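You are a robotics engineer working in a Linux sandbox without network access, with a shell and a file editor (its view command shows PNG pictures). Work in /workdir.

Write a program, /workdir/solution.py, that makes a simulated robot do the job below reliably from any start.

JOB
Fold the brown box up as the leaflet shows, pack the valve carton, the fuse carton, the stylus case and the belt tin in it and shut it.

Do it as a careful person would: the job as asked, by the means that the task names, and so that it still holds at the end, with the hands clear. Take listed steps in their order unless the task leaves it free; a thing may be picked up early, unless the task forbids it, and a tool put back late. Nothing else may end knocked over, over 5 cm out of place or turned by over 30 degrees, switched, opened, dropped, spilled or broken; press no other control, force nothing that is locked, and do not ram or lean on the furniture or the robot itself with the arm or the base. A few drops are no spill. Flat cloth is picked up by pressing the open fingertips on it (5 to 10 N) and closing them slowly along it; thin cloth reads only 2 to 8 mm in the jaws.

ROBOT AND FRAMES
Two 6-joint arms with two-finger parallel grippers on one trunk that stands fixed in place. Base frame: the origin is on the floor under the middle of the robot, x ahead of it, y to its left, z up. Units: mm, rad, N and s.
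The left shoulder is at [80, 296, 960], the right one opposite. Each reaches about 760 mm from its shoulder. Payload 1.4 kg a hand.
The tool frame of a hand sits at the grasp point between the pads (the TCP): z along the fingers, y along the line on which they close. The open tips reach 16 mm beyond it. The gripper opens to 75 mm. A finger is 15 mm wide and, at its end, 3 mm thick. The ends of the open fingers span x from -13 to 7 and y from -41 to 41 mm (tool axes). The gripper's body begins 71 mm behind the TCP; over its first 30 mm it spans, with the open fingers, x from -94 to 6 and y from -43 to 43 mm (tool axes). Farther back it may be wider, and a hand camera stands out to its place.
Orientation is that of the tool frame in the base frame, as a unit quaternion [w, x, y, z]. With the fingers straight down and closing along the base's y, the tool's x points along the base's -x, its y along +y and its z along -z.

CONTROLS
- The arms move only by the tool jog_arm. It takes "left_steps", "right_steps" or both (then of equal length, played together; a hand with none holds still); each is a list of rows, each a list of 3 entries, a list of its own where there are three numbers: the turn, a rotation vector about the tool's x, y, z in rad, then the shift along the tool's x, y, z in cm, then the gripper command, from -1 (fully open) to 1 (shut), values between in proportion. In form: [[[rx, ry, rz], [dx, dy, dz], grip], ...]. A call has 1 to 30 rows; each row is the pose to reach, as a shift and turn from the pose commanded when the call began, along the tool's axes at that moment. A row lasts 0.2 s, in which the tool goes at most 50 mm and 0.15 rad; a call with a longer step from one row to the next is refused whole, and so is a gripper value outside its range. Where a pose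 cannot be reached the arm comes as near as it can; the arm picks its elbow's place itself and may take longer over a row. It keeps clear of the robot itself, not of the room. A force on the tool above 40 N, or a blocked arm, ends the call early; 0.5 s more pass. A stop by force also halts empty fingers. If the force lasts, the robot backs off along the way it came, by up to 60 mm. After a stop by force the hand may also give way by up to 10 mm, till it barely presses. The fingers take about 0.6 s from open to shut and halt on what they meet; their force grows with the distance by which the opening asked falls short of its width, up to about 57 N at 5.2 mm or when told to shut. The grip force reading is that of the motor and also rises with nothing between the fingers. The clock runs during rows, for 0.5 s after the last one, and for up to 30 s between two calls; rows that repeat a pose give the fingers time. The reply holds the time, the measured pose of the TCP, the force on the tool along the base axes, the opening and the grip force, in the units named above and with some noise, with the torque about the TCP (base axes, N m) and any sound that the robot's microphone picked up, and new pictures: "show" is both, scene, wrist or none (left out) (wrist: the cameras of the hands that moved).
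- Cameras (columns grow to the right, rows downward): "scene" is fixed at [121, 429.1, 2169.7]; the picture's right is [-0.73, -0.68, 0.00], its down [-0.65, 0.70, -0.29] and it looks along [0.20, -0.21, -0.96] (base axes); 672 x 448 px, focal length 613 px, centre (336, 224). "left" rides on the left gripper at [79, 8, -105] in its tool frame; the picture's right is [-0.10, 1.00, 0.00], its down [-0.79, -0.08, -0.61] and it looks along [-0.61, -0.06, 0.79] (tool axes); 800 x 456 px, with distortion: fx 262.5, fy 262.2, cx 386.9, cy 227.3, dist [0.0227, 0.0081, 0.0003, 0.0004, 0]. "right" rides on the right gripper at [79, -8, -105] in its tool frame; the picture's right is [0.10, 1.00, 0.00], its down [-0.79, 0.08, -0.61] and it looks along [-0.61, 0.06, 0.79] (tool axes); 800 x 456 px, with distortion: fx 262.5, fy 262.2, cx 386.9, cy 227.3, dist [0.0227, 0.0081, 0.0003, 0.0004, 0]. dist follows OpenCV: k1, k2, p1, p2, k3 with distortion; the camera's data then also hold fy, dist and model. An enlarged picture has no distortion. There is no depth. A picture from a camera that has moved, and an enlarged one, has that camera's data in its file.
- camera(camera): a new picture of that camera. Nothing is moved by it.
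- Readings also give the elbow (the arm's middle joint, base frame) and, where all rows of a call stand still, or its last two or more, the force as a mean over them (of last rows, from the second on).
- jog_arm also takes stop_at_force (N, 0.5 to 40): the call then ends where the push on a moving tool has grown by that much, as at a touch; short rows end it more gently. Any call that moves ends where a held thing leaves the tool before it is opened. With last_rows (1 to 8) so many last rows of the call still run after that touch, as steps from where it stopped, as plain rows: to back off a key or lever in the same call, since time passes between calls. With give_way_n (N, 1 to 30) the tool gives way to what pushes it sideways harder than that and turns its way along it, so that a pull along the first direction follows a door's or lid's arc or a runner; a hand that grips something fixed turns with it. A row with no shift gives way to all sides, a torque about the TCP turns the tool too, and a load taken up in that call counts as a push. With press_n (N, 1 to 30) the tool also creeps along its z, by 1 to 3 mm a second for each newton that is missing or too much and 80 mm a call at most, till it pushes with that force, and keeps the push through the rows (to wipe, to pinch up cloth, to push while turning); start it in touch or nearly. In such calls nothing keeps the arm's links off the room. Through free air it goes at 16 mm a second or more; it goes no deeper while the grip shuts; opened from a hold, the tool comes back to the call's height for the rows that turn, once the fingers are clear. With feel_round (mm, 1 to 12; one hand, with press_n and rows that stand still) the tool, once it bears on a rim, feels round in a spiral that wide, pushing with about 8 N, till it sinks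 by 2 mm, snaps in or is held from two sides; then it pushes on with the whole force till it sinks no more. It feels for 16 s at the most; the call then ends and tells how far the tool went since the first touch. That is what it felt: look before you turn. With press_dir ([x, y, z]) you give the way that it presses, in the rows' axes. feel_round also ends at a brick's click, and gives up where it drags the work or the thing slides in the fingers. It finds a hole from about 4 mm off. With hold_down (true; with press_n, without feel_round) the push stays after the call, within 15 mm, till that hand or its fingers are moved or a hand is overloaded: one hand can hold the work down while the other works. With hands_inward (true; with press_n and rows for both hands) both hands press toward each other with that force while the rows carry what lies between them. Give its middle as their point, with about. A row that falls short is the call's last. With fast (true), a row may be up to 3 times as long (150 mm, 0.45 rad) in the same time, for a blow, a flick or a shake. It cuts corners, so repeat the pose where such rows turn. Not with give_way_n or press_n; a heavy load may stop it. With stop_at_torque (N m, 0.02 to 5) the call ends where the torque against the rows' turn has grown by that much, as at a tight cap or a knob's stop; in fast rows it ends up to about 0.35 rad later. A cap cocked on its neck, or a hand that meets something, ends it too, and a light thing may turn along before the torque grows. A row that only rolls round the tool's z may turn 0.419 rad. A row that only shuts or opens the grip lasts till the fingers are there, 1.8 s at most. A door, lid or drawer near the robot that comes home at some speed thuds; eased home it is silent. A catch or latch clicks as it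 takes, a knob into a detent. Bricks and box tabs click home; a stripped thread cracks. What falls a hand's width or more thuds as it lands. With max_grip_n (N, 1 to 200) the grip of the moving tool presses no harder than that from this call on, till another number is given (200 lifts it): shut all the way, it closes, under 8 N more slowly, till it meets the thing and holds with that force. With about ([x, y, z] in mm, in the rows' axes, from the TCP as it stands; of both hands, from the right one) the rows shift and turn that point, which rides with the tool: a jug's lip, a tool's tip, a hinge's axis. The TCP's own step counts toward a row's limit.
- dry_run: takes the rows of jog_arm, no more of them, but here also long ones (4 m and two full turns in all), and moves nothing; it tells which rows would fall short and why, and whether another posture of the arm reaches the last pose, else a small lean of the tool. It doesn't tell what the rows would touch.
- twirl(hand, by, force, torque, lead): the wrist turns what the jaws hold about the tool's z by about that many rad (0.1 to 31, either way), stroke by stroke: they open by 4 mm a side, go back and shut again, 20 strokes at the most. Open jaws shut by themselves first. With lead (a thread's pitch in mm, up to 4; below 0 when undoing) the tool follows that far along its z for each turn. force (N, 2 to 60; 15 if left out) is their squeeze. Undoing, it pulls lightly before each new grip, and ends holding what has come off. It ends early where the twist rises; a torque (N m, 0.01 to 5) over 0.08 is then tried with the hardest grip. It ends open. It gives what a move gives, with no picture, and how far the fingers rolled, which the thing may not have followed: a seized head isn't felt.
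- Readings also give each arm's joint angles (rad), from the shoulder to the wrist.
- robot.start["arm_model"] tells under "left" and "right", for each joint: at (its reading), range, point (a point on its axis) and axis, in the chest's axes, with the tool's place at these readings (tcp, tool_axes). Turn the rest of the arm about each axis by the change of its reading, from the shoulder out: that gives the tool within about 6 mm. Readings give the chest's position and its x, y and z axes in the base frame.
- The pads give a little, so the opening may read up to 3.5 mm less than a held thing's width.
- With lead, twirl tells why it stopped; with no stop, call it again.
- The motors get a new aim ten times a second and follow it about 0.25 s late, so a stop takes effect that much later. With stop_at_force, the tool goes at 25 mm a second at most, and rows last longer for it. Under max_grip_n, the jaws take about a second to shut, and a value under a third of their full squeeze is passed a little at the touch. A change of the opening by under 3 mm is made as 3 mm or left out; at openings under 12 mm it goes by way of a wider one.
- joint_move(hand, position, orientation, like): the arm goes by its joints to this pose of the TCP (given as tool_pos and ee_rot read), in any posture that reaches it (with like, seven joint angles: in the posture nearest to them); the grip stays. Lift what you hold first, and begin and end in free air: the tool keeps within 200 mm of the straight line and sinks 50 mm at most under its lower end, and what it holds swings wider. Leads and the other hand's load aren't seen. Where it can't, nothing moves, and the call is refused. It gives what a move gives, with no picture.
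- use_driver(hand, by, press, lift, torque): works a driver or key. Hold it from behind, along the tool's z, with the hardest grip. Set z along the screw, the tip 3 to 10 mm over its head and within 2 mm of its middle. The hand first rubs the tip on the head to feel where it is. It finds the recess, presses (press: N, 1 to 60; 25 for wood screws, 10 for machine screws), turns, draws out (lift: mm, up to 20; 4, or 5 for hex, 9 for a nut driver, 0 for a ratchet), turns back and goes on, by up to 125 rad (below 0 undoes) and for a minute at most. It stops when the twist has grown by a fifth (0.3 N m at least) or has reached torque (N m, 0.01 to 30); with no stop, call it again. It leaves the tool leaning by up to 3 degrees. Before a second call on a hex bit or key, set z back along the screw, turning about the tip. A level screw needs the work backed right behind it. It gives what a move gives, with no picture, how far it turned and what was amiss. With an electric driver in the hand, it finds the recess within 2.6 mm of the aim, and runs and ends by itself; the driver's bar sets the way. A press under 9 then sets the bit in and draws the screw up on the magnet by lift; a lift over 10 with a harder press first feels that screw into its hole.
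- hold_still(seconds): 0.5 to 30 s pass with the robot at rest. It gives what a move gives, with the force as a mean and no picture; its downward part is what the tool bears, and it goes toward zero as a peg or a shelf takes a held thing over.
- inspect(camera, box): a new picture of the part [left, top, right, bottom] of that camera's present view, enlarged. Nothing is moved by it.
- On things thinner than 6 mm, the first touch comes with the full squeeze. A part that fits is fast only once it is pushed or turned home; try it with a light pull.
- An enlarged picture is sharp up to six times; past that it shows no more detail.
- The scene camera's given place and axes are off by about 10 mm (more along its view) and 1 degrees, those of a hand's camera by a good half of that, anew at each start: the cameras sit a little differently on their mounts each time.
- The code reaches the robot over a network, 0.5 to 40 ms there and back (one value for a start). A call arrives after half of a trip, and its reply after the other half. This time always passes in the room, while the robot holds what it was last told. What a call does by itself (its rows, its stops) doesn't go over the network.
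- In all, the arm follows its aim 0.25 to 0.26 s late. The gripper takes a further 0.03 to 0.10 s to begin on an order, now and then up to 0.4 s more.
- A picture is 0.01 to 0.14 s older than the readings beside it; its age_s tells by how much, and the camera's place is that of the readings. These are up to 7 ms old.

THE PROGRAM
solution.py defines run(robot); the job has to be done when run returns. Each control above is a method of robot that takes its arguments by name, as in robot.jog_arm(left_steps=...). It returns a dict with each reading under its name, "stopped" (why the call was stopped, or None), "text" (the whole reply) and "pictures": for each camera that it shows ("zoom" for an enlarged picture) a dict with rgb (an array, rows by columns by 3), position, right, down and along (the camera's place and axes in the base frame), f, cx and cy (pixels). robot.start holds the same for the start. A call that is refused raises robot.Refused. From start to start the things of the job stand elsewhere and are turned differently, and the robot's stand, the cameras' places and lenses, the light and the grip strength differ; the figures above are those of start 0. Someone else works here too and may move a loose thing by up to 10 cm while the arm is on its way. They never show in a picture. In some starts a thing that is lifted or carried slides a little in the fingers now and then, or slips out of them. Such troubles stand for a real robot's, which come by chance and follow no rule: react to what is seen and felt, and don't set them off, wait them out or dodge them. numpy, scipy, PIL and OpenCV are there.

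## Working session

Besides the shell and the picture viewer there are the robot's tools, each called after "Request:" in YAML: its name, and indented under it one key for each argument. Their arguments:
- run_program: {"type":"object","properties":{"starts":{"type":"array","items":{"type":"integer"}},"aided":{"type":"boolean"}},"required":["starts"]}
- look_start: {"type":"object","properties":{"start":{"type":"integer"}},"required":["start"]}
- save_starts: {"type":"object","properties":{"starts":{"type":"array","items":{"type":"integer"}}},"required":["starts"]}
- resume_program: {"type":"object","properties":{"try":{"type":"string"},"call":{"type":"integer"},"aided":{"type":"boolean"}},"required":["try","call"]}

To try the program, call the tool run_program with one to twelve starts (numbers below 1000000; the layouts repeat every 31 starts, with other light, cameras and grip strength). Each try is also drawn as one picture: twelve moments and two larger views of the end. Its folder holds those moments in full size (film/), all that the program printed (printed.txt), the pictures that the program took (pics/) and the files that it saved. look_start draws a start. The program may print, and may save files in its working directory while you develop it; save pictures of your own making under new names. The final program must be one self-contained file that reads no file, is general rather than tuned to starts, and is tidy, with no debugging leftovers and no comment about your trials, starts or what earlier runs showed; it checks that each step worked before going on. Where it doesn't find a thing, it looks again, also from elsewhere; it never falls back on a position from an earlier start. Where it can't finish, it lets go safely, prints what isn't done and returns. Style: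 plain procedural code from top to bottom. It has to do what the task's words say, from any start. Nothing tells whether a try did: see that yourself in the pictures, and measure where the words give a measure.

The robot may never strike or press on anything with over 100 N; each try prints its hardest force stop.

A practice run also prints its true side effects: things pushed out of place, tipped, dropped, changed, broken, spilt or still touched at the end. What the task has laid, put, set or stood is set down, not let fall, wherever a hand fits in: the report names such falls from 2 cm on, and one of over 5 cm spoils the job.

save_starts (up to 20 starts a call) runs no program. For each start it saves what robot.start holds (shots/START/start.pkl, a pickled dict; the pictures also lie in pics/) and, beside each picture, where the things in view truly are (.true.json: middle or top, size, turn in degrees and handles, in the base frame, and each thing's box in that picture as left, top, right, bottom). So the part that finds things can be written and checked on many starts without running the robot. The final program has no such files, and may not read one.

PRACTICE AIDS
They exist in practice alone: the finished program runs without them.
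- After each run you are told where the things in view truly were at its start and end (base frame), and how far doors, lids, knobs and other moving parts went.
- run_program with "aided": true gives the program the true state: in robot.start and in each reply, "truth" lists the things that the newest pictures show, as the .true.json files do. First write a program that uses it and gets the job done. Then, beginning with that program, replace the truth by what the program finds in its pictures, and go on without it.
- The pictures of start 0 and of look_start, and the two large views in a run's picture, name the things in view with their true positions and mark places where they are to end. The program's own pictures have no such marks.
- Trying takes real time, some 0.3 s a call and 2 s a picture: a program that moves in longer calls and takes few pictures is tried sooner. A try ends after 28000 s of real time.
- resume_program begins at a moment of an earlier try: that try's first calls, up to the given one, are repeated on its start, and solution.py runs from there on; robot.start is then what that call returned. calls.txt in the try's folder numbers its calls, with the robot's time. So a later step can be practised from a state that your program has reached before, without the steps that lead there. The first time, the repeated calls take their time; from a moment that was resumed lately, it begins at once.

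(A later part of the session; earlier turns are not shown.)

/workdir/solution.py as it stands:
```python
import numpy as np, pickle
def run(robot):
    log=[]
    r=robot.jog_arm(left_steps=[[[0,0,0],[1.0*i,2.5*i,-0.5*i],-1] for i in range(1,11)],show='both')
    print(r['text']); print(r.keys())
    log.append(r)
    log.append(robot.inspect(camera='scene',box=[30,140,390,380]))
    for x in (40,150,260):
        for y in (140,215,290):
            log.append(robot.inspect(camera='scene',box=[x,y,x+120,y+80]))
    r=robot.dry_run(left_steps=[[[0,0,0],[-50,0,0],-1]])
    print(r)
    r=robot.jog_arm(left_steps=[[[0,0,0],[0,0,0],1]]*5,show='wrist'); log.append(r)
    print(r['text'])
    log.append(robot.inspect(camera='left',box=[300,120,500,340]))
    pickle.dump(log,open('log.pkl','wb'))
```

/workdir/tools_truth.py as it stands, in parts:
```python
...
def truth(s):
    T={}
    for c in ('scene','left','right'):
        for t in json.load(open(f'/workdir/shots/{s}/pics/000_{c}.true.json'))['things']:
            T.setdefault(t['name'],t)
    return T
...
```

View /workdir/runs/004_start2/film/11_5s.png

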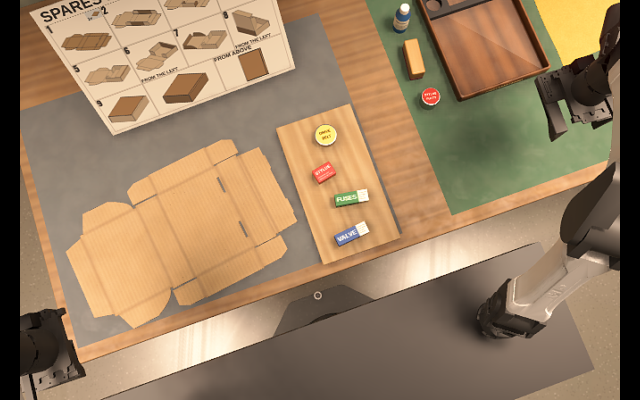

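```bash
cd /workdir; mkdir -p dev; cat > dev/base.py <<'E'
import numpy as np, pickle, time, cv2
from scipy.spatial.transform import Rotation as Rot
np.set_printoptions(precision=1,suppress=True,linewidth=200)
HANDS=('left','right')
def pose(R,p):
    T=np.eye(4);T[:3,:3]=R;T[:3,3]=p;return T
def inv(T): return pose(T[:3,:3].T,-T[:3,:3].T@T[:3,3])
def rotv(v): return Rot.from_rotvec(v).as_matrix()
def logr(R): return Rot.from_matrix(R).as_rotvec()
def rz(d): return rotv([0,0,np.radians(d)])
def ry(d): return rotv([0,np.radians(d),0])
def rx(d): return rotv([np.radians(d),0,0])
DOWN=np.diag([-1.,1,-1])
def measured(r,h):
    w,x,y,z=r[h+'_ee_rot'];return pose(Rot.from_quat([x,y,z,w]).as_matrix(),r[h+'_tool_pos'])
J=[0,1,3,4,5,6]
def fk(m,q,jac=False):
    T=np.eye(4);ax=[];pt=[]
    for k,j in enumerate(J):
        a=np.array(m['axis'][j]);a=a/np.linalg.norm(a);p=np.array(m['point'][j])+[0,0,960]
        ax.append(T[:3,:3]@a);pt.append(T[:3,:3]@p+T[:3,3])
        R=rotv(a*(q[k]-m['at'][j]));T=T@pose(R,p-R@p)
    T=T@pose(Rot.from_matrix(np.array(m['tool_axes']).T).as_matrix(),np.array(m['tcp'])+[0,0,960])
    if not jac: return T
    ax=np.array(ax);pt=np.array(pt)
    return T,np.r_[np.cross(ax,T[:3,3]-pt).T,ax.T],pt
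def ik(m,T,q,n=40):
    lo,hi=np.array(m['range'])[J].T;q=np.array(q,float);W=np.array([1,1,1,200,200,200.])
    for _ in range(n):
        C,Jm,_p=fk(m,q,True);e=np.r_[T[:3,3]-C[:3,3],logr(T[:3,:3]@C[:3,:3].T)]*W
        if np.abs(e).max()<.05:break
        A=Jm*W[:,None];d=np.linalg.solve(A.T@A+25*np.eye(6),A.T@e);q=np.clip(q+d*min(1,.4/np.abs(d).max()),lo,hi)
    return q,np.linalg.norm(e)
class S: pass
def begin(robot):
    S.robot=robot;S.last=robot.start;S.log=[('start',{},robot.start)]
    S.cmd={h:measured(robot.start,h) for h in HANDS};S.grip={h:-1+2*(1-min(75,robot.start[h+'_finger_gap'])/75) for h in HANDS}
    S.truth={};note(robot.start)
def note(r):
    for t in r.get('truth',[]): S.truth[t['name']]=t
def call(name,**k):
    r=getattr(S.robot,name)(**k);note(r)
    if 'left_tool_pos' in r:S.last=r
    S.log.append((name,{h:S.cmd[h].copy() for h in HANDS},r))
    if r.get('stopped'):print('  stopped:',r['stopped'])
    for kk in r:
        if 'out of reach' in kk or 'sound' in kk or 'heard' in kk: print('  ',kk,r[kk])
    return r
def between(A,B,s): return pose(A[:3,:3]@rotv(s*logr(A[:3,:3].T@B[:3,:3])),A[:3,3]+s*(B[:3,3]-A[:3,3]))
def nsteps(A,B,v,w=.14): return max(1,int(np.ceil(max(np.linalg.norm(B[:3,3]-A[:3,3])/v,np.linalg.norm(logr(A[:3,:3].T@B[:3,:3]))/w))))
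def gcmd(gap): return float(np.clip(1-2*gap/75,-1,1))
def move(v=35,hold=0,show=None,gap=None,opts={},**paths):
    paths={h:(p if isinstance(p,list) else [p]) for h,p in paths.items()}
    rows={h:[] for h in paths};cur={h:S.cmd[h] for h in paths}
    for i in range(max(len(p) for p in paths.values())):
        nxt={h:p[min(i,len(p)-1)] for h,p in paths.items()}
        n=max(nsteps(cur[h],nxt[h],v) for h in paths)
        for h in paths: rows[h]+=[between(cur[h],nxt[h],(k+1)/n) for k in range(n)]
        cur=nxt
    for h in paths:
        rows[h]+=[cur[h]]*hold
        if gap is not None: S.grip[h]=gcmd(gap[h] if isinstance(gap,dict) else gap)
    n=len(rows[h])
    for a in range(0,n,30):
        k=dict(opts)
        for h in paths:
            I=inv(S.cmd[h]);rel=[I@T for T in rows[h][a:a+30]]
            k[h+'_steps']=[[logr(T[:3,:3]).tolist(),(T[:3,3]/10).tolist(),S.grip[h]] for T in rel]
            S.cmd[h]=rows[h][a:a+30][-1]
        if show and a+30>=n:k['show']=show
        r=call('jog_arm',**k)
        if r['stopped']:
            for h in paths:S.cmd[h]=measured(r,h)
            break
    return r
def boxpose():
    b=S.truth['brown box'];return pose(rz(b['yaw']),[b['centre'][0],b['centre'][1],740])
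def save(): pickle.dump(S.log,open('log.pkl','wb'))
def report(h,tag=''):
    M=measured(S.last,h);C=S.cmd[h]
    print(tag,h,'cmd',C[:3,3],'err',M[:3,3]-C[:3,3],np.degrees(logr(M[:3,:3]@C[:3,:3].T)),'F',S.last[h+'_contact_force'],'gap',S.last[h+'_finger_gap'])
E
cat > dev/e1.py <<'E'
def run(robot):
    begin(robot);B=boxpose();rng=np.random.default_rng(0)
    h='left';m=robot.start['arm_model'][h]
    for h,n in (('left',14),('right',10)):
        m=robot.start['arm_model'][h];home=S.cmd[h].copy()
        k=0
        while k<n:
            R=rotv(np.r_[rng.uniform(-.6,.6,2),0])@rz(rng.uniform(-80,80))@DOWN
            p=(B@np.r_[rng.uniform(-110,60),rng.uniform(-110,100),rng.uniform(50,130),1])[:3]
            T=pose(R,p);q,e=ik(m,T,np.array(S.last[h+'_joint angles'])[J])
            lo,hi=np.array(m['range'])[J].T
            if e>1 or min((q-lo).min(),(hi-q).min())<.15: continue
            k+=1
            move(**{h:T},gap=0 if k%2 else 75,hold=2,show='wrist');report(h,k)
        move(**{h:[pose(DOWN,S.cmd[h][:3,3]+[0,0,80]),pose(DOWN,[300,480 if h=='left' else -400,930])]})
    save()
E
cat > mk.sh <<'E'
#!/bin/bash
cd /workdir; cat "$@" > solution.py; python3 -m py_compile solution.py
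E
chmod +x mk.sh; ./mk.sh dev/base.py dev/e1.py
```

```text
(no output)
```

Request:
run_program:
  starts: [2]
  aided: true

```text
start 2: the program ran to its end; ended at 84 s after 26 calls; force stops 0; side effects: none; picture: runs/005_start2/film.png
truly, at the start (base frame, mm): brown box middle [432.0, 160.0, 741.0], turned 8.0 degrees; valve carton middle [302.0, -117.0, 762.0], turned -84.0 degrees; brown box inside top [432.0, 162.0, 743.0], turned 8.0 degrees; fuse carton middle [371.0, -142.0, 762.0], turned -99.0 degrees; stylus case middle [442.0, -107.0, 760.0], turned -78.0 degrees; belt tin middle [516.0, -137.0, 759.0], turned -90.0 degrees; brown box left side middle [313.0, 143.0, 741.0], turned to 0.0 degrees (shut 90.0, open 0.0); brown box left front ear middle [327.0, 49.0, 741.0], turned to -0.0 degrees (shut 90.0, open 0.0); brown box left back ear middle [300.0, 235.0, 741.0], turned to 0.0 degrees (shut 90.0, open 0.0); brown box front wall middle [446.0, 68.0, 741.0], turned to -0.0 degrees (shut 90.0, open 0.0); brown box wall top middle [449.0, 40.0, 741.0], turned to -0.0 degrees (shut 90.0, open 0.0); brown box back wall middle [419.0, 252.0, 741.0], turned to -0.0 degrees (shut 90.0, open 0.0); brown box inner wall middle [453.0, 14.0, 741.0], turned to -0.0 degrees (shut 90.0, open 0.0); brown box left lid wing middle [298.0, 327.0, 741.0], turned to 0.0 degrees (shut 90.0, open 0.0); putty tin middle [520.0, -375.0, 757.0], turned -100.0 degrees; brown box lid middle [407.0, 339.0, 741.0], turned to -0.0 degrees (shut 90.0, open 0.0)
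truly, at the end (base frame, mm): brown box middle [432.0, 160.0, 741.0], turned 8.0 degrees; valve carton middle [302.0, -117.0, 762.0], turned -84.0 degrees; brown box inside top [432.0, 162.0, 743.0], turned 8.0 degrees; fuse carton middle [371.0, -142.0, 762.0], turned -99.0 degrees; stylus case middle [442.0, -107.0, 760.0], turned -78.0 degrees; belt tin middle [516.0, -137.0, 759.0], turned -90.0 degrees; brown box left front ear middle [327.0, 49.0, 741.0], turned to -0.0 degrees (shut 90.0, open 0.0); brown box left side middle [313.0, 143.0, 741.0], turned to 0.0 degrees (shut 90.0, open 0.0); brown box front wall middle [446.0, 68.0, 741.0], turned to -0.0 degrees (shut 90.0, open 0.0); brown box wall top middle [449.0, 40.0, 741.0], turned to -0.0 degrees (shut 90.0, open 0.0); brown box inner wall middle [453.0, 14.0, 741.0], turned to -0.0 degrees (shut 90.0, open 0.0); brown box left back ear middle [300.0, 235.0, 741.0], turned to 0.0 degrees (shut 90.0, open 0.0); brown box lid flap middle [395.0, 422.0, 741.0], turned to 0.0 degrees (shut 90.0, open 0.0); brown box back wall middle [419.0, 252.0, 741.0], turned to -0.0 degrees (shut 90.0, open 0.0); brown box left lid wing middle [298.0, 327.0, 741.0], turned to 0.0 degrees (shut 90.0, open 0.0); brown box lid middle [407.0, 339.0, 741.0], turned to -0.0 degrees (shut 90.0, open 0.0)
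truly, parts that move: brown box left side turns from 90 (shut) to 0 (open) degrees: 0 at the start, 0 to 0 on the way, 0 at the end; brown box left front ear turns from 90 (shut) to 0 (open) degrees: -0 at the start, -0 to -0 on the way, -0 at the end; brown box left back ear turns from 90 (shut) to 0 (open) degrees: 0 at the start, 0 to 0 on the way, 0 at the end; brown box front wall turns from 90 (shut) to 0 (open) degrees: -0 at the start, -0 to -0 on the way, -0 at the end; brown box wall top turns from 90 (shut) to 0 (open) degrees: -0 at the start, -0 to -0 on the way, -0 at the end; brown box back wall turns from 90 (shut) to 0 (open) degrees: -0 at the start, -0 to -0 on the way, -0 at the end; brown box inner wall turns from 90 (shut) to 0 (open) degrees: -0 at the start, -0 to -0 on the way, -0 at the end; brown box left lid wing turns from 90 (shut) to 0 (open) degrees: 0 at the start, 0 to 0 on the way, 0 at the end
1 left cmd [317.4 205.3 863. ] err [ 0.2  0.  -0.4] [-0.   0.3  0.1] F [0.8, -0.9, 0.7] gap 0.0
2 left cmd [342.7 219.4 833.3] err [ 0.4 -2.   1.3] [-0.1 -0.2 -0.3] F [0.5, -0.5, 1.1] gap 74.7
3 left cmd [339.7 178.2 841.8] err [0.3 1.8 0.6] [ 0.3 -0.5  0.5] F [-1.6, 0.3, -0.5] gap 0.0
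4 left cmd [483.5 201.5 842. ] err [-0.5 -1.5  1. ] [-0.4 -0.3 -0.1] F [-0.4, 0.9, 0.6] gap 74.7
5 left cmd [444.5 162.1 814.8] err [-1.1  0.9 -2. ] [0.1 0.6 0.3] F [0.6, -0.9, -1.1] gap 0.0
6 left cmd [381.9 163.1 815.7] err [-1.8  0.6 -2.1] [ 0.6  0.5 -0.5] F [1.7, -0.8, -0.5] gap 75.1
7 left cmd [481.6 104.1 839.9] err [-1.7  0.6 -2.6] [0.1 0.7 0.3] F [2.4, -0.9, 0.2] gap 0.0
8 left cmd [353.1 223.7 794.7] err [1.3 0.5 2.4] [ 0.2 -0.6 -0.3] F [0.7, -0.3, -0.2] gap 75.1
9 left cmd [465.7 102.6 794.2] err [-1.  -0.8 -1.9] [-0.   0.6  0.1] F [0.2, 0.1, 0.4] gap 0.0
10 left cmd [427.3 111.6 843.8] err [ 0.5 -0.7 -3.1] [-0.2  0.4  0.2] F [1.1, -0.8, -0.2] gap 74.7
11 left cmd [406.6 157.6 852.9] err [ 0.8 -0.1  0.7] [ 0.3 -0.2 -0.4] F [-1.9, 1.0, 0.0] gap 0.0
12 left cmd [322.1 186.  791.3] err [-0.1 -0.2  0.6] [ 0.3 -0.3 -0.1] F [-1.0, 0.2, -0.7] gap 74.7
13 left cmd [324.9 212.3 795.3] err [0.3 0.4 0.4] [-0.6 -0.3 -0. ] F [0.3, 0.2, 0.6] gap 0.0
14 left cmd [425.5 102.9 809.3] err [-0.8  1.7 -0.1] [ 0.3 -0.1 -0.4] F [-2.4, 0.4, 1.4] gap 75.1
1 right cmd [337.3 116.4 824.4] err [-1.3 -1.5  1.3] [ 0.1  0.3 -0.1] F [-1.6, -4.0, 1.3] gap 0.0
2 right cmd [430.3 200.2 803.4] err [-0.6  0.5  2.6] [-0.  -0.6  0.1] F [-1.3, -3.0, 0.2] gap 75.1
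3 right cmd [350.3 180.1 805.6] err [-1.7  0.4 -2.3] [-0.2 -0.2 -0.1] F [-0.6, 0.5, -0.3] gap 0.0
4 right cmd [447.9 113.5 851.4] err [-3.5  0.9 -4.1] [-0.1  0.7  0.2] F [1.5, 1.8, 0.0] gap 75.1
5 right cmd [336.9 136.5 824.3] err [ 0.3 -0.2  0.2] [ 0.3 -0.3  0.1] F [-0.4, -1.0, -0.7] gap 0.0
6 right cmd [338.6 189.8 812.4] err [-0.5  1.7  3.5] [ 0.3 -0.4 -0.1] F [1.8, 3.2, 0.1] gap 74.7
7 right cmd [441.4 127.2 816.4] err [-3.2  0.1 -5.5] [-0.2  0.5  0.6] F [2.3, 2.0, -1.4] gap 0.0
8 right cmd [337.6  70.3 860.7] err [ 0.6 -1.3 -3.1] [-0.6  0.4 -0.5] F [0.7, 1.4, -1.4] gap 75.1
9 right cmd [431.9  51.5 847. ] err [-1.1  0.2  0.6] [ 0.  -0.7  0.4] F [-1.4, -0.9, -0.5] gap 0.0
10 right cmd [343.6  88.7 836. ] err [0.  1.7 1.9] [ 0.4 -0.1 -0.2] F [-1.5, -1.1, -0.1] gap 75.1
   right hand out of reach, approached as far as the arm can row 4 (row 4: joint 4 at its end (1 is at the shoulder); short by 19.0 mm and 0.105 rad)
```

```bash
cd /workdir; cat > dev/flatfit.py <<'E'
import sys;sys.path.insert(0,'/workdir/dev')
from base import *
HALF=np.array([(0,285.6),(76.3,285.6),(87.9,246),(93.6,246),(93.6,238.6),(133,223),(132.8,167.2),(125,151.4),(116.4,138.7),(108.6,130.1),(100.5,124.8),(93.2,122.9),(93.2,117.2),(96.8,117.2),(96.6,66),(99.8,66),(99.8,120.6),(133,120.6),(142.7,100.8),(142.6,65.8),(144.5,65.8),(144.5,-65.8),(142.3,-65.8),(142.2,-104.9),(132.3,-124.5),(99.6,-124.5),(99.6,-66),(96.6,-66),(97.6,-74.6),(97.6,-117),(93.4,-117),(90.5,-168),(70.3,-168),(68.3,-171),(37.5,-171),(35.6,-168),(0,-168)])
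OUT=np.r_[HALF,HALF[-2:0:-1]*[-1,1]]
SLOT=np.array([(34.9,-60),(34.9,-64.4),(71.4,-64.4),(71.4,-60)])
def samples(polys,step=4):
    P=[];D=[]
    for poly in polys:
        for a,b in zip(poly,np.roll(poly,-1,0)):
            L=np.linalg.norm(b-a)
            if L<7:continue
            n=max(1,int((L-4)/step))
            for s in (2+(np.arange(n)+.5)/n*(L-4))/L:P.append(a+s*(b-a));D.append((b-a)/L)
    return np.array(P),np.array(D)
def campose(p): return pose(Rot.from_matrix(np.array([p['right'],p['down'],p['along']]).T).as_matrix(),p['position'])
def proj(p,Pc):
    x=Pc[:,0]/Pc[:,2];y=Pc[:,1]/Pc[:,2]
    if 'dist' in p:
        k1,k2,p1,p2,k3=p['dist'];r=x*x+y*y;f=1+k1*r+k2*r*r+k3*r**3
        x,y=x*f+2*p1*x*y+p2*(r+2*x*x),y*f+p1*(r+2*y*y)+2*p2*x*y
    return np.c_[x*p['f']+p['cx']-.5,y*p.get('fy',p['f'])+p['cy']-.5]
def ap(T,P): return P@T[:3,:3].T+T[:3,3]
def fit(p,T,dbg=None,z=2.8):
    rgb=p['rgb'].astype('f4');feat=rgb[...,0]-rgb[...,2]*1.15;dark=cv2.dilate((rgb.max(2)<62).astype('u1'),np.ones((7,7)))
    P,D=samples([OUT]);keep=~((abs(abs(P[:,0])-98)<3)&(abs(P[:,1])>66)&(abs(P[:,1])<125));P=P[keep];D=D[keep]
    P=np.c_[P,np.full(len(P),z)];D=np.c_[D,np.zeros(len(P))];N=np.c_[-D[:,1],D[:,0],D[:,2]]
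    h,w=feat.shape
    for rad in (30,30,20,14,10,6,4,3,3):
        f=cv2.GaussianBlur(feat,(0,0),max(.7,rad/12))
        C=inv(T)[:3,3];Q=P.copy();Q[((C-P)*N).sum(1)>0,2]=z
        Pc=ap(T,Q);u=proj(p,Pc);t=proj(p,ap(T,Q+D))-u;t/=np.linalg.norm(t,axis=1)[:,None];n=np.c_[t[:,1],-t[:,0]]
        n*=np.sign((n*(proj(p,ap(T,Q+N))-u)).sum(1))[:,None]
        s=np.arange(-rad-1,rad+1.1,.5);G=(u[:,None]+n[:,None]*s[None,:,None]).astype('f4')
        pr=cv2.remap(f,G[...,0],G[...,1],cv2.INTER_LINEAR,borderMode=cv2.BORDER_REPLICATE);g=pr[:,:-2]-pr[:,2:];s=s[1:-1]
        g=g*(1-cv2.remap(dark,G[...,0],G[...,1],cv2.INTER_NEAREST)[:,1:-1])
        k=np.clip(g.argmax(1),1,len(s)-2);i=np.arange(len(k));a,b,c=g[i,k-1],g[i,k],g[i,k+1];d=s[k]+.25*(a-c)/np.minimum(a-2*b+c,-1e-3)
        ok=(Pc[:,2]>30)&(u[:,0]>3)&(u[:,0]<w-4)&(u[:,1]>3)&(u[:,1]<h-4)&(b>8/max(1,rad/10))&(abs(d)<rad)&(np.hypot(Pc[:,0],Pc[:,1])<2*Pc[:,2])
        tgt=u+n*d[:,None]
        for it in range(4):
            Pc=ap(T,Q[ok]);u0=proj(p,Pc);r=((tgt[ok]-u0)*n[ok]).sum(1);Jm=[]
            for j in range(6):
                e=np.zeros(6);e[j]=1;Jm.append(((proj(p,Pc+e[:3]*.01+np.cross(e[3:]*1e-4,Pc))-u0)*n[ok]).sum(1)/(.01 if j<3 else 1e-4))
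            Jm=np.array(Jm).T;wt=1/(1+(r/(rad/5))**2)
            H=Jm.T@(Jm*wt[:,None]);x=np.linalg.solve(H+np.diag([1e-1]*3+[1e3]*3)*rad/10,Jm.T@(wt*r));T=pose(rotv(x[3:]),x[:3])@T
    if dbg:
        o=cv2.resize(p['rgb'][...,::-1],None,fx=2,fy=2)
        for a,good in zip(proj(p,ap(T,Q)),ok): cv2.circle(o,tuple(np.clip(np.round(a*2+.5),-9999,9999).astype(int)),1,(0,255,0) if good else (0,0,255),-1)
        cv2.imwrite(dbg,o)
    return T,ok.sum(),np.median(abs(r))
if __name__=='__main__':
    log=pickle.load(open(sys.argv[1]+'/log.pkl','rb'));B=pose(rz(8),[432,160,740]);res=[]
    for i,(n,c,r) in enumerate(log[1:]):
        for h,p in r['pictures'].items():
            C=campose(p);T,n,e=fit(p,inv(C)@B,f'pics/ff{i}.png');Ct=B@inv(T);M=measured(r,h);Mt=Ct@inv(C)@M
            print(i,h,n,round(e,2),'tcp err',Mt[:3,3]-M[:3,3],'rot world',np.degrees(logr(Mt[:3,:3]@M[:3,:3].T)),'tool',np.degrees(logr(M[:3,:3].T@Mt[:3,:3])),np.array(r[h+'_joint angles'])[J])
            res.append((h,np.array(r[h+'_joint angles'])[J],M,Mt,n,e))
    pickle.dump((log[0][2]['arm_model'],res),open('dev/cal.pkl','wb'))
E
python3 dev/flatfit.py runs/005_start2
```

```text
0 left 164 0.14 tcp err [-5.8  8.2 -1.5] rot world [0.2 1.9 3. ] tool [ 2.   1.6 -2.5] [ 0.6  0.1  2.2  0.7  1.9 -0.7]
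1 left 174 0.18 tcp err [-2.1 -1.5 -5.9] rot world [-1.7  1.7  1.8] tool [-0.9  2.4 -1.6] [0.5 0.1 2.4 0.3 2.2 1. ]
2 left 142 0.1 tcp err [-5.3 10.3  0. ] rot world [0.4 3.1 2.9] tool [ 2.1  1.3 -3.5] [ 0.4  0.2  2.2  0.6  1.4 -0.9]
3 left 155 0.13 tcp err [ 0.8 -5.3  1.1] rot world [-1.5  2.1  2.5] tool [-2.1  1.6 -2.4] [0.2 0.6 1.6 0.8 1.7 1.6]
4 left 132 0.25 tcp err [-6.   6.6  1.6] rot world [0.4 2.  3. ] tool [ 1.9  2.  -2.4] [ 0.5  0.8  1.4  0.9  1.8 -0.5]
5 left 67 0.28 tcp err [ 14.4 -14.6   7.2] rot world [2.8 4.3 5.7] tool [-4.   1.7 -6.4] [0.2 0.9 1.4 1.4 1.5 1.4]
6 left 133 0.14 tcp err [-5.8  6.1 -0.5] rot world [-0.4  3.   2.7] tool [ 0.9  3.2 -2.4] [0.5 0.9 1.  1.1 1.8 0.2]
7 left 216 0.21 tcp err [ 6.4 -2.8  9. ] rot world [-0.1  2.9  2.9] tool [ 0.1  1.9 -3.6] [-0.1  0.9  1.6  1.1  1.1  0.6]
8 left 104 0.11 tcp err [-4.9  4.3 -3.7] rot world [-0.9  3.5  2.4] tool [ 0.1  3.  -3.1] [0.4 0.6 1.8 0.3 1.6 0.3]
9 left 128 0.12 tcp err [-6.1 11.2 -3.7] rot world [0.1 3.1 2.8] tool [ 2.1  2.2 -2.9] [ 0.6  0.5  1.8  0.5  1.7 -0.6]
10 left 174 0.19 tcp err [-0.9 -1.8 -1.1] rot world [-0.6  0.9  3.1] tool [-1.2  2.1 -2.2] [0.5 0.7 1.4 1.3 2.1 1.3]
11 left 126 0.2 tcp err [ 2.6 -1.8 10. ] rot world [0.3 3.4 2.7] tool [ 0.1  1.7 -4. ] [0.1 0.7 1.9 0.8 1.  0.3]
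12 left 127 0.18 tcp err [ 3.1 -4.   1.3] rot world [-0.9  1.5  3.4] tool [-1.9  1.8 -2.8] [0.3 0.4 2.1 0.7 1.9 1.5]
13 left 158 0.22 tcp err [1.1 2.6 2.1] rot world [-0.8  2.6  2.9] tool [-1.8  1.1 -3.3] [0.3 0.6 1.8 0.6 1.4 1.6]
15 right 214 0.18 tcp err [-6.6 -0.1 -5.6] rot world [ 1.8  0.6 -3.2] tool [ 0.9 -0.8  3.5] [ 1.   0.6  1.8  0.1  1.7 -0. ]
16 right 94 0.14 tcp err [-3.2  4.3 -1.9] rot world [ 1.2  0.2 -3.4] tool [-1.1 -0.6  3.4] [0.9 1.1 1.1 0.5 1.5 1.9]
17 right 194 0.19 tcp err [-6.9  5.1 -3.8] rot world [-0.5  0.6 -3.3] tool [-0.5 -1.2  3.1] [0.8 1.  1.2 0.6 1.1 1.4]
18 right 197 0.17 tcp err [-10.9   1.7  -6.4] rot world [-0.3  0.3 -3.5] tool [ 1.4 -0.4  3.2] [ 0.7  1.3  0.3  1.2  1.2 -0.2]
19 right 169 0.16 tcp err [-2.9  3.8 -5.6] rot world [ 2.2 -1.  -3.5] tool [-0.7 -1.2  4. ] [1.  0.8 1.4 0.6 1.9 1.3]
20 right 207 0.2 tcp err [-8.9  3.6 -7.2] rot world [ 0.2 -0.3 -3.6] tool [ 0.4 -1.4  3.3] [1.  1.3 0.5 1.1 1.5 0.7]
21 right 127 0.34 tcp err [-4.6  4.2 -4.3] rot world [ 1.  -0.6 -3.7] tool [-1.3 -0.7  3.6] [0.8 1.  1.  0.8 1.5 1.7]
22 right 193 0.15 tcp err [-5.2  4.4 -3.4] rot world [ 1.2  0.4 -3.5] tool [ 0.1 -1.5  3.4] [0.8 0.4 1.9 0.2 1.5 0.8]
23 right 138 0.23 tcp err [-3.   8.5 -2.7] rot world [-0.9  0.4 -3.9] tool [-0.2 -1.2  3.8] [0.6 0.9 1.1 1.  1.2 1.4]
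24 right 228 0.22 tcp err [-7.6  3.1 -6.5] rot world [-0.9 -0.8 -3.6] tool [ 0.8 -1.5  3.4] [0.8 1.1 0.9 1.2 1.3 0.5]
```

```bash
cd /workdir; cat > dev/cal1.py <<'E'
import sys;sys.path.insert(0,'/workdir/dev')
from base import *
from scipy.optimize import least_squares
np.set_printoptions(precision=2)
am,res=pickle.load(open('dev/cal.pkl','rb'));res=[r for r in res if r[4]>90]
for h,q,M,Mt,n,e in res:
    F=fk(am[h],q);print(h,'fk-read',F[:3,3]-M[:3,3],np.degrees(logr(F[:3,:3]@M[:3,:3].T)))
def tw(x): return pose(rotv(np.radians(x[3:6])),x[:3])
def f(x,use):
    out=[];B=pose(rz(x[2]),[432+x[0],160+x[1],0])@pose(np.eye(3),[-432,-160,0])
    for h,q,M,Mt,n,e in res:
        y=x[3:].reshape(2,-1)[HANDS.index(h)]
        F,Jm,pt=fk(am[h],q,True)
        tau=Jm[2]/300
        P=fk(am[h],q+np.radians(y[:6]+y[12:18]*tau))@inv(F)@M@tw(y[6:12]);E=B@Mt
        out+=[P[:3,3]-E[:3,3],np.degrees(logr(P[:3,:3]@E[:3,:3].T))*3]
    sig=np.r_[.4,.4,.3,np.tile(np.r_[[2]*6,[3]*3,[.5]*3,[use]*6],2)]
    return np.r_[np.concatenate(out)/.7,x/sig]
for use in (1e-3,1):
    s=least_squares(f,np.zeros(39),args=(use,));print(s.x[:3]);print(s.x[3:].reshape(2,-1));r=s.fun[:6*len(res)].reshape(-1,6)*.7;print(r.std(0))
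print(r)
E
python3 dev/cal1.py
```

```text
left fk-read [ 0.09 -0.16 -0.09] [-0.05 -0.04 -0.  ]
left fk-read [0.51 0.04 0.34] [ 0.03 -0.05 -0.1 ]
left fk-read [ 0.05 -0.04  0.49] [-0.03  0.02 -0.08]
left fk-read [ 0.24  0.38 -0.22] [ 0.16  0.06 -0.03]
left fk-read [0.18 0.1  0.18] [-0.09 -0.12  0.03]
left fk-read [0.47 0.14 0.26] [-0.04 -0.04 -0.  ]
left fk-read [-0.04 -0.02 -0.05] [-0.08 -0.01  0.03]
left fk-read [-0.81  0.01 -0.45] [-0.02  0.13 -0.01]
left fk-read [-0.2  -0.75  0.25] [-0.19 -0.14 -0.07]
left fk-read [-0.02  0.08  0.04] [-0.   -0.1  -0.01]
left fk-read [-0.02 -0.16 -0.13] [0.01 0.01 0.02]
left fk-read [-0.19 -0.25 -0.11] [ 0.03  0.09 -0.05]
left fk-read [-0.06  0.12 -0.34] [-0.    0.09  0.09]
right fk-read [-0.14  0.19  0.54] [0.04 0.01 0.06]
right fk-read [-0.05  0.23 -0.17] [-0.02 -0.02  0.03]
right fk-read [0.48 0.27 0.59] [ 0.06 -0.11 -0.02]
right fk-read [ 0.04 -0.12  0.06] [ 0.01 -0.02 -0.  ]
right fk-read [ 0.55 -0.14  0.21] [ 0.02  0.03 -0.14]
right fk-read [ 0.13 -0.33 -0.53] [-0.07  0.01 -0.1 ]
right fk-read [ 0.16 -0.14  0.04] [-0.02  0.04 -0.07]
right fk-read [0.03 0.45 0.27] [-0.09  0.06  0.01]
right fk-read [ 0.46 -0.21 -0.07] [ 0.03 -0.03 -0.07]
right fk-read [ 0.51  0.21 -0.36] [ 0.05  0.1  -0.15]
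[-0.96  1.89  0.6 ]
[[-1.38  1.05 -1.35  2.24 -1.02  2.19  5.63 -2.22 -2.58  0.07  0.58 -0.07  0.   -0.   -0.   -0.   -0.   -0.  ]
 [ 0.86 -0.22  1.08 -1.14  1.19  3.48  3.85  0.1   1.97 -0.34 -0.2   0.24  0.   -0.    0.    0.    0.   -0.  ]]
[1.7  1.68 1.16 0.89 0.93 0.51]
[-0.65  1.61  0.52]
[[-1.26  1.32 -2.53  2.56 -0.93  2.24  6.01 -1.7  -0.61  0.04  0.72 -0.08 -0.    0.38 -1.32 -0.25 -0.86  0.39]
 [ 0.81 -0.92  1.56 -1.27  1.3   3.53  3.81  0.41  1.58 -0.32 -0.21  0.24 -0.   -0.38  0.27  0.33  0.78 -0.27]]
[1.41 1.61 0.98 0.76 0.87 0.49]
[[ 0.47 -0.09  2.15  0.19  0.52  0.16]
 [-0.2  -0.57  0.69  0.5   0.88  1.01]
 [-0.35 -1.56 -0.25  0.26 -0.23 -0.24]
 [-0.21  4.3  -1.3   0.1  -0.45  1.03]
 [-0.42  1.5  -0.21 -0.74 -0.4   0.34]
 [-2.17 -1.05  0.65  0.34 -1.55  0.9 ]
 [-0.57  1.51 -0.23 -0.76 -0.48  0.15]
 [-1.86 -0.88  0.29  0.44 -0.52 -0.06]
 [-0.13 -1.35 -0.04  0.26 -0.68 -0.09]
 [-1.12  0.65  0.47 -0.41  0.73  0.32]
 [ 0.34  1.33 -1.48 -1.64 -0.84 -0.21]
 [-0.31  0.05 -0.8  -0.05 -0.29 -0.61]
 [ 1.64 -3.46 -0.22 -0.38 -0.02  0.05]
 [-0.39 -0.41  0.16 -0.22  0.54 -0.14]
 [ 0.4   1.92 -1.17 -1.32 -0.02 -0.74]
 [ 0.56  0.84  0.36 -0.27  0.74 -0.43]
 [ 4.14  0.4  -0.23  0.41  2.05  0.31]
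 [-1.48  0.85  1.06 -1.47 -0.92  0.28]
 [ 2.04  1.39  1.46  0.07  0.77 -0.2 ]
 [ 1.62  2.12 -0.29 -2.49  0.44 -0.13]
 [-1.77 -0.53 -0.19  0.16  0.44  0.17]
 [-1.58 -2.12 -2.    0.22 -0.79  1.09]
 [-0.66  0.11  1.59  0.09  2.01  0.57]]
```

```bash
cd /workdir; cat > dev/e2.py <<'E'
def zoomat(cam,p,P,half):
    d=np.array(P)-p['position'];z=d@p['along'];u=d@p['right']/z*p['f']+p['cx'];v=d@p['down']/z*p['f']+p['cy'];s=half/z*p['f']
    H,W=p['rgb'].shape[:2];w=s*1.5;u=np.clip(u,w,W-w);v=np.clip(v,s,H-s)
    return call('inspect',camera=cam,box=[int(u-w),int(v-s),int(u+w),int(v+s)])
def run(robot):
    begin(robot);sc=robot.start['pictures']['scene'];P=np.array([450,40,1100.])
    v=P-sc['position'];v/=np.linalg.norm(v);z=np.array([1,-.6,0]);z=z-v*(v@z);z/=np.linalg.norm(z)
    R=np.array([v,np.cross(z,v),z]).T
    for roll,gap in ((0,75),(0,0),(90,0),(-90,0)):
        T=pose(R@rz(roll),P+z*50);move(left=T,gap=gap,hold=4);report('left');zoomat('scene',sc,P,95)
    save()
E
./mk.sh dev/base.py dev/e2.py
```

```text
(no output)
```

Request:
run_program:
  starts: [2]

```text
start 2: the program ran to its end; ended at 16 s after 8 calls; force stops 0; side effects: none; picture: runs/006_start2/film.png
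truly, at the start (base frame, mm): brown box middle [432.0, 160.0, 741.0], turned 8.0 degrees; valve carton middle [302.0, -117.0, 762.0], turned -84.0 degrees; brown box inside top [432.0, 162.0, 743.0], turned 8.0 degrees; fuse carton middle [371.0, -142.0, 762.0], turned -99.0 degrees; stylus case middle [442.0, -107.0, 760.0], turned -78.0 degrees; belt tin middle [516.0, -137.0, 759.0], turned -90.0 degrees; brown box left side middle [313.0, 143.0, 741.0], turned to 0.0 degrees (shut 90.0, open 0.0); brown box left front ear middle [327.0, 49.0, 741.0], turned to -0.0 degrees (shut 90.0, open 0.0); brown box left back ear middle [300.0, 235.0, 741.0], turned to 0.0 degrees (shut 90.0, open 0.0); brown box front wall middle [446.0, 68.0, 741.0], turned to -0.0 degrees (shut 90.0, open 0.0); brown box wall top middle [449.0, 40.0, 741.0], turned to -0.0 degrees (shut 90.0, open 0.0); brown box back wall middle [419.0, 252.0, 741.0], turned to -0.0 degrees (shut 90.0, open 0.0); brown box inner wall middle [453.0, 14.0, 741.0], turned to -0.0 degrees (shut 90.0, open 0.0); brown box left lid wing middle [298.0, 327.0, 741.0], turned to 0.0 degrees (shut 90.0, open 0.0); putty tin middle [520.0, -375.0, 757.0], turned -100.0 degrees; brown box lid middle [407.0, 339.0, 741.0], turned to -0.0 degrees (shut 90.0, open 0.0)
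truly, at the end (base frame, mm): brown box middle [432.0, 160.0, 741.0], turned 8.0 degrees; valve carton middle [302.0, -117.0, 762.0], turned -84.0 degrees; brown box inside top [432.0, 162.0, 743.0], turned 8.0 degrees; fuse carton middle [371.0, -142.0, 762.0], turned -99.0 degrees; stylus case middle [442.0, -107.0, 760.0], turned -78.0 degrees; belt tin middle [516.0, -137.0, 759.0], turned -90.0 degrees; putty tin middle [520.0, -375.0, 757.0], turned -100.0 degrees; brown box inner wall middle [453.0, 14.0, 741.0], turned to -0.0 degrees (shut 90.0, open 0.0); brown box wall top middle [449.0, 40.0, 741.0], turned to -0.0 degrees (shut 90.0, open 0.0); brown box front wall middle [446.0, 68.0, 741.0], turned to -0.0 degrees (shut 90.0, open 0.0); brown box right front ear middle [565.0, 83.0, 741.0], turned to -0.0 degrees (shut 90.0, open 0.0); wooden case middle [625.0, -540.0, 755.0], turned -90.0 degrees; record brush middle [615.0, -375.0, 759.0], turned -8.0 degrees; order board middle [416.0, -127.0, 745.0], turned -90.0 degrees; box leaflet middle [778.0, 85.0, 873.0], turned -88.0 degrees; brown box right side middle [552.0, 177.0, 741.0], turned to 0.0 degrees (shut 90.0, open 0.0)
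truly, parts that move: brown box left side turns from 90 (shut) to 0 (open) degrees: 0 at the start, 0 to 0 on the way, 0 at the end; brown box left front ear turns from 90 (shut) to 0 (open) degrees: -0 at the start, -0 to -0 on the way, -0 at the end; brown box left back ear turns from 90 (shut) to 0 (open) degrees: 0 at the start, 0 to 0 on the way, 0 at the end; brown box front wall turns from 90 (shut) to 0 (open) degrees: -0 at the start, -0 to -0 on the way, -0 at the end; brown box wall top turns from 90 (shut) to 0 (open) degrees: -0 at the start, -0 to -0 on the way, -0 at the end; brown box back wall turns from 90 (shut) to 0 (open) degrees: -0 at the start, -0 to -0 on the way, -0 at the end; brown box inner wall turns from 90 (shut) to 0 (open) degrees: -0 at the start, -0 to -0 on the way, -0 at the end; brown box left lid wing turns from 90 (shut) to 0 (open) degrees: 0 at the start, 0 to 0 on the way, 0 at the end
 left cmd [ 490.2   12.6 1111.6] err [-0.8  0.8 -0.3] [-0.3  0.2  0.1] F [-1.6, 0.6, 1.1] gap 75.1
 left cmd [ 490.2   12.6 1111.6] err [-0.7  0.3 -0.5] [-0.1  0.3  0.2] F [-0.8, 0.3, -0.1] gap 0.0
 left cmd [ 490.2   12.6 1111.6] err [ 0.1 -0.2  1.6] [-0.3 -0.  -0. ] F [0.2, 0.0, 0.5] gap 0.0
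 left cmd [ 490.2   12.6 1111.6] err [-1.2 -0.7  3. ] [-0.  -0.3  0.1] F [-0.4, 0.0, 1.0] gap 0.0
```

```bash
cd /workdir; cat > dev/mont.py <<'E'
import sys,cv2,numpy as np
# mont.py out cols scale files...
out,cols,sc=sys.argv[1],int(sys.argv[2]),float(sys.argv[3]);fs=sys.argv[4:]
ims=[cv2.resize(cv2.imread(f),None,fx=sc,fy=sc,interpolation=cv2.INTER_AREA) for f in fs]
h=max(i.shape[0] for i in ims);w=max(i.shape[1] for i in ims);rows=-(-len(ims)//cols);o=np.zeros((rows*h,cols*w,3),'u1')
for k,(i,f) in enumerate(zip(ims,fs)):
    i=i.copy();cv2.putText(i,f.split('/')[-1][:-4],(4,14),0,.5,(0,255,255),1);o[k//cols*h:k//cols*h+i.shape[0],k%cols*w:k%cols*w+i.shape[1]]=i
cv2.imwrite(out,o)
E
python3 dev/mont.py pics/m.png 2 1 runs/006_start2/pics/*zoom.png; cat runs/006_start2/pics/*zoom.json
```

```text
{"position": [188.7, -21.1, 1859.1], "right": [-0.3501, -0.9367, 0.0], "down": [-0.9168, 0.3427, -0.2052], "along": [0.1922, -0.0718, -0.9787], "f": 1860.7, "cx": 687.4, "cy": 373.5, "age_s": 0.031}{"position": [188.7, -21.1, 1859.1], "right": [-0.3501, -0.9367, 0.0], "down": [-0.9168, 0.3427, -0.2052], "along": [0.1922, -0.0718, -0.9787], "f": 1860.7, "cx": 687.4, "cy": 373.5, "age_s": 0.046}{"position": [188.7, -21.1, 1859.1], "right": [-0.3501, -0.9367, 0.0], "down": [-0.9168, 0.3427, -0.2052], "along": [0.1922, -0.0718, -0.9787], "f": 1860.7, "cx": 687.4, "cy": 373.5, "age_s": 0.025}{"position": [188.7, -21.1, 1859.1], "right": [-0.3501, -0.9367, 0.0], "down": [-0.9168, 0.3427, -0.2052], "along": [0.1922, -0.0718, -0.9787], "f": 1860.7, "cx": 687.4, "cy": 373.5, "age_s": 0.046}
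```

View /workdir/pics/m.png

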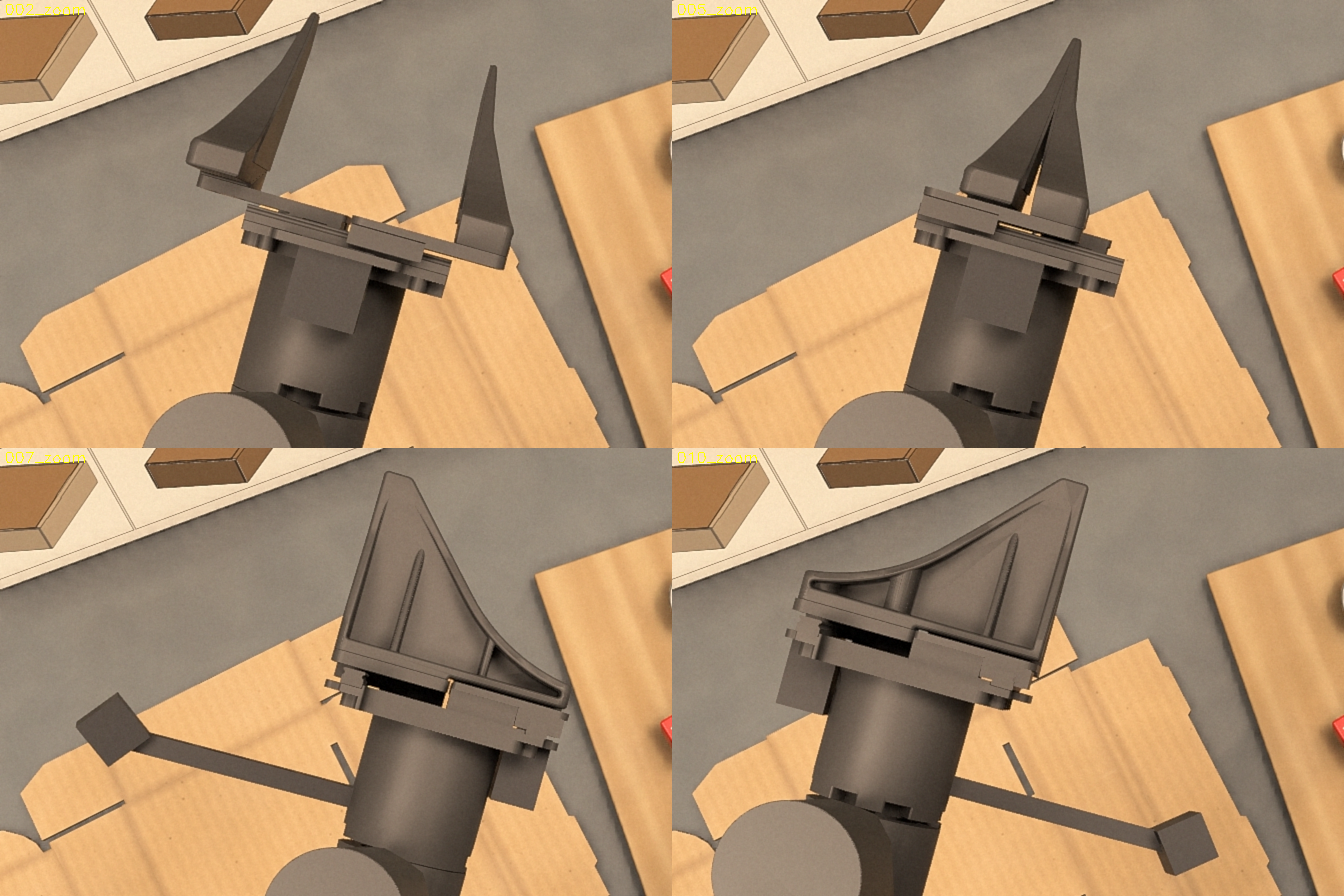

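```bash
cd /workdir; cat > dev/grip_shape.py <<'E'
import sys;sys.path.insert(0,'/workdir/dev')
from flatfit import *
log=pickle.load(open('runs/006_start2/log.pkl','rb'));Z=[r['pictures']['zoom'] for n,c,r in log if n=='inspect']
outs=[]
# (picture, tip pixel, a pixel back along the axis)
for k,tip,back,dist,off in ((1,(1076.5-672,38),(1076.5-672-49,38+185),812,0),(2,(386,470-448),(335.5,657-448),812,6)):
    p=Z[k];ray=lambda u:(lambda d:d/np.linalg.norm(d))(np.array([(u[0]-p['cx'])/p['f'],(u[1]-p['cy'])/p['f'],1]))
    a=ray(tip)*dist;n=ray(((tip[0]+back[0])/2,(tip[1]+back[1])/2));b=ray(back);b=b*(a@n)/(b@n);z=(a-b)/np.linalg.norm(a-b);x=np.cross(z,n)
    s=5;U,V=np.meshgrid(np.arange(-60,60,1/s) if k==1 else np.arange(-110,20,1/s),np.arange(25,-130,-1/s))
    P=a+(U-off)[...,None]*x+(V-16)[...,None]*z;uv=proj(p,P.reshape(-1,3)).reshape(U.shape+(2,)).astype('f4')
    o=cv2.remap(p['rgb'],uv[...,0],uv[...,1],cv2.INTER_CUBIC)[...,::-1].copy()
    for i in range(U.shape[1]):
        if abs(U[0,i]-round(U[0,i]/10)*10)<.01: o[::4,i]=255;cv2.putText(o,str(round(U[0,i])),(i-10,12),0,.4,(0,255,255))
    for i in range(U.shape[0]):
        if abs(V[i,0]-round(V[i,0]/10)*10)<.01: o[i,::4]=255;cv2.putText(o,str(round(V[i,0])),(2,i),0,.4,(0,255,255))
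    outs.append(o)
cv2.imwrite('pics/m.png',np.hstack(outs))
E
python3 dev/grip_shape.py
```

```text
(no output)
```

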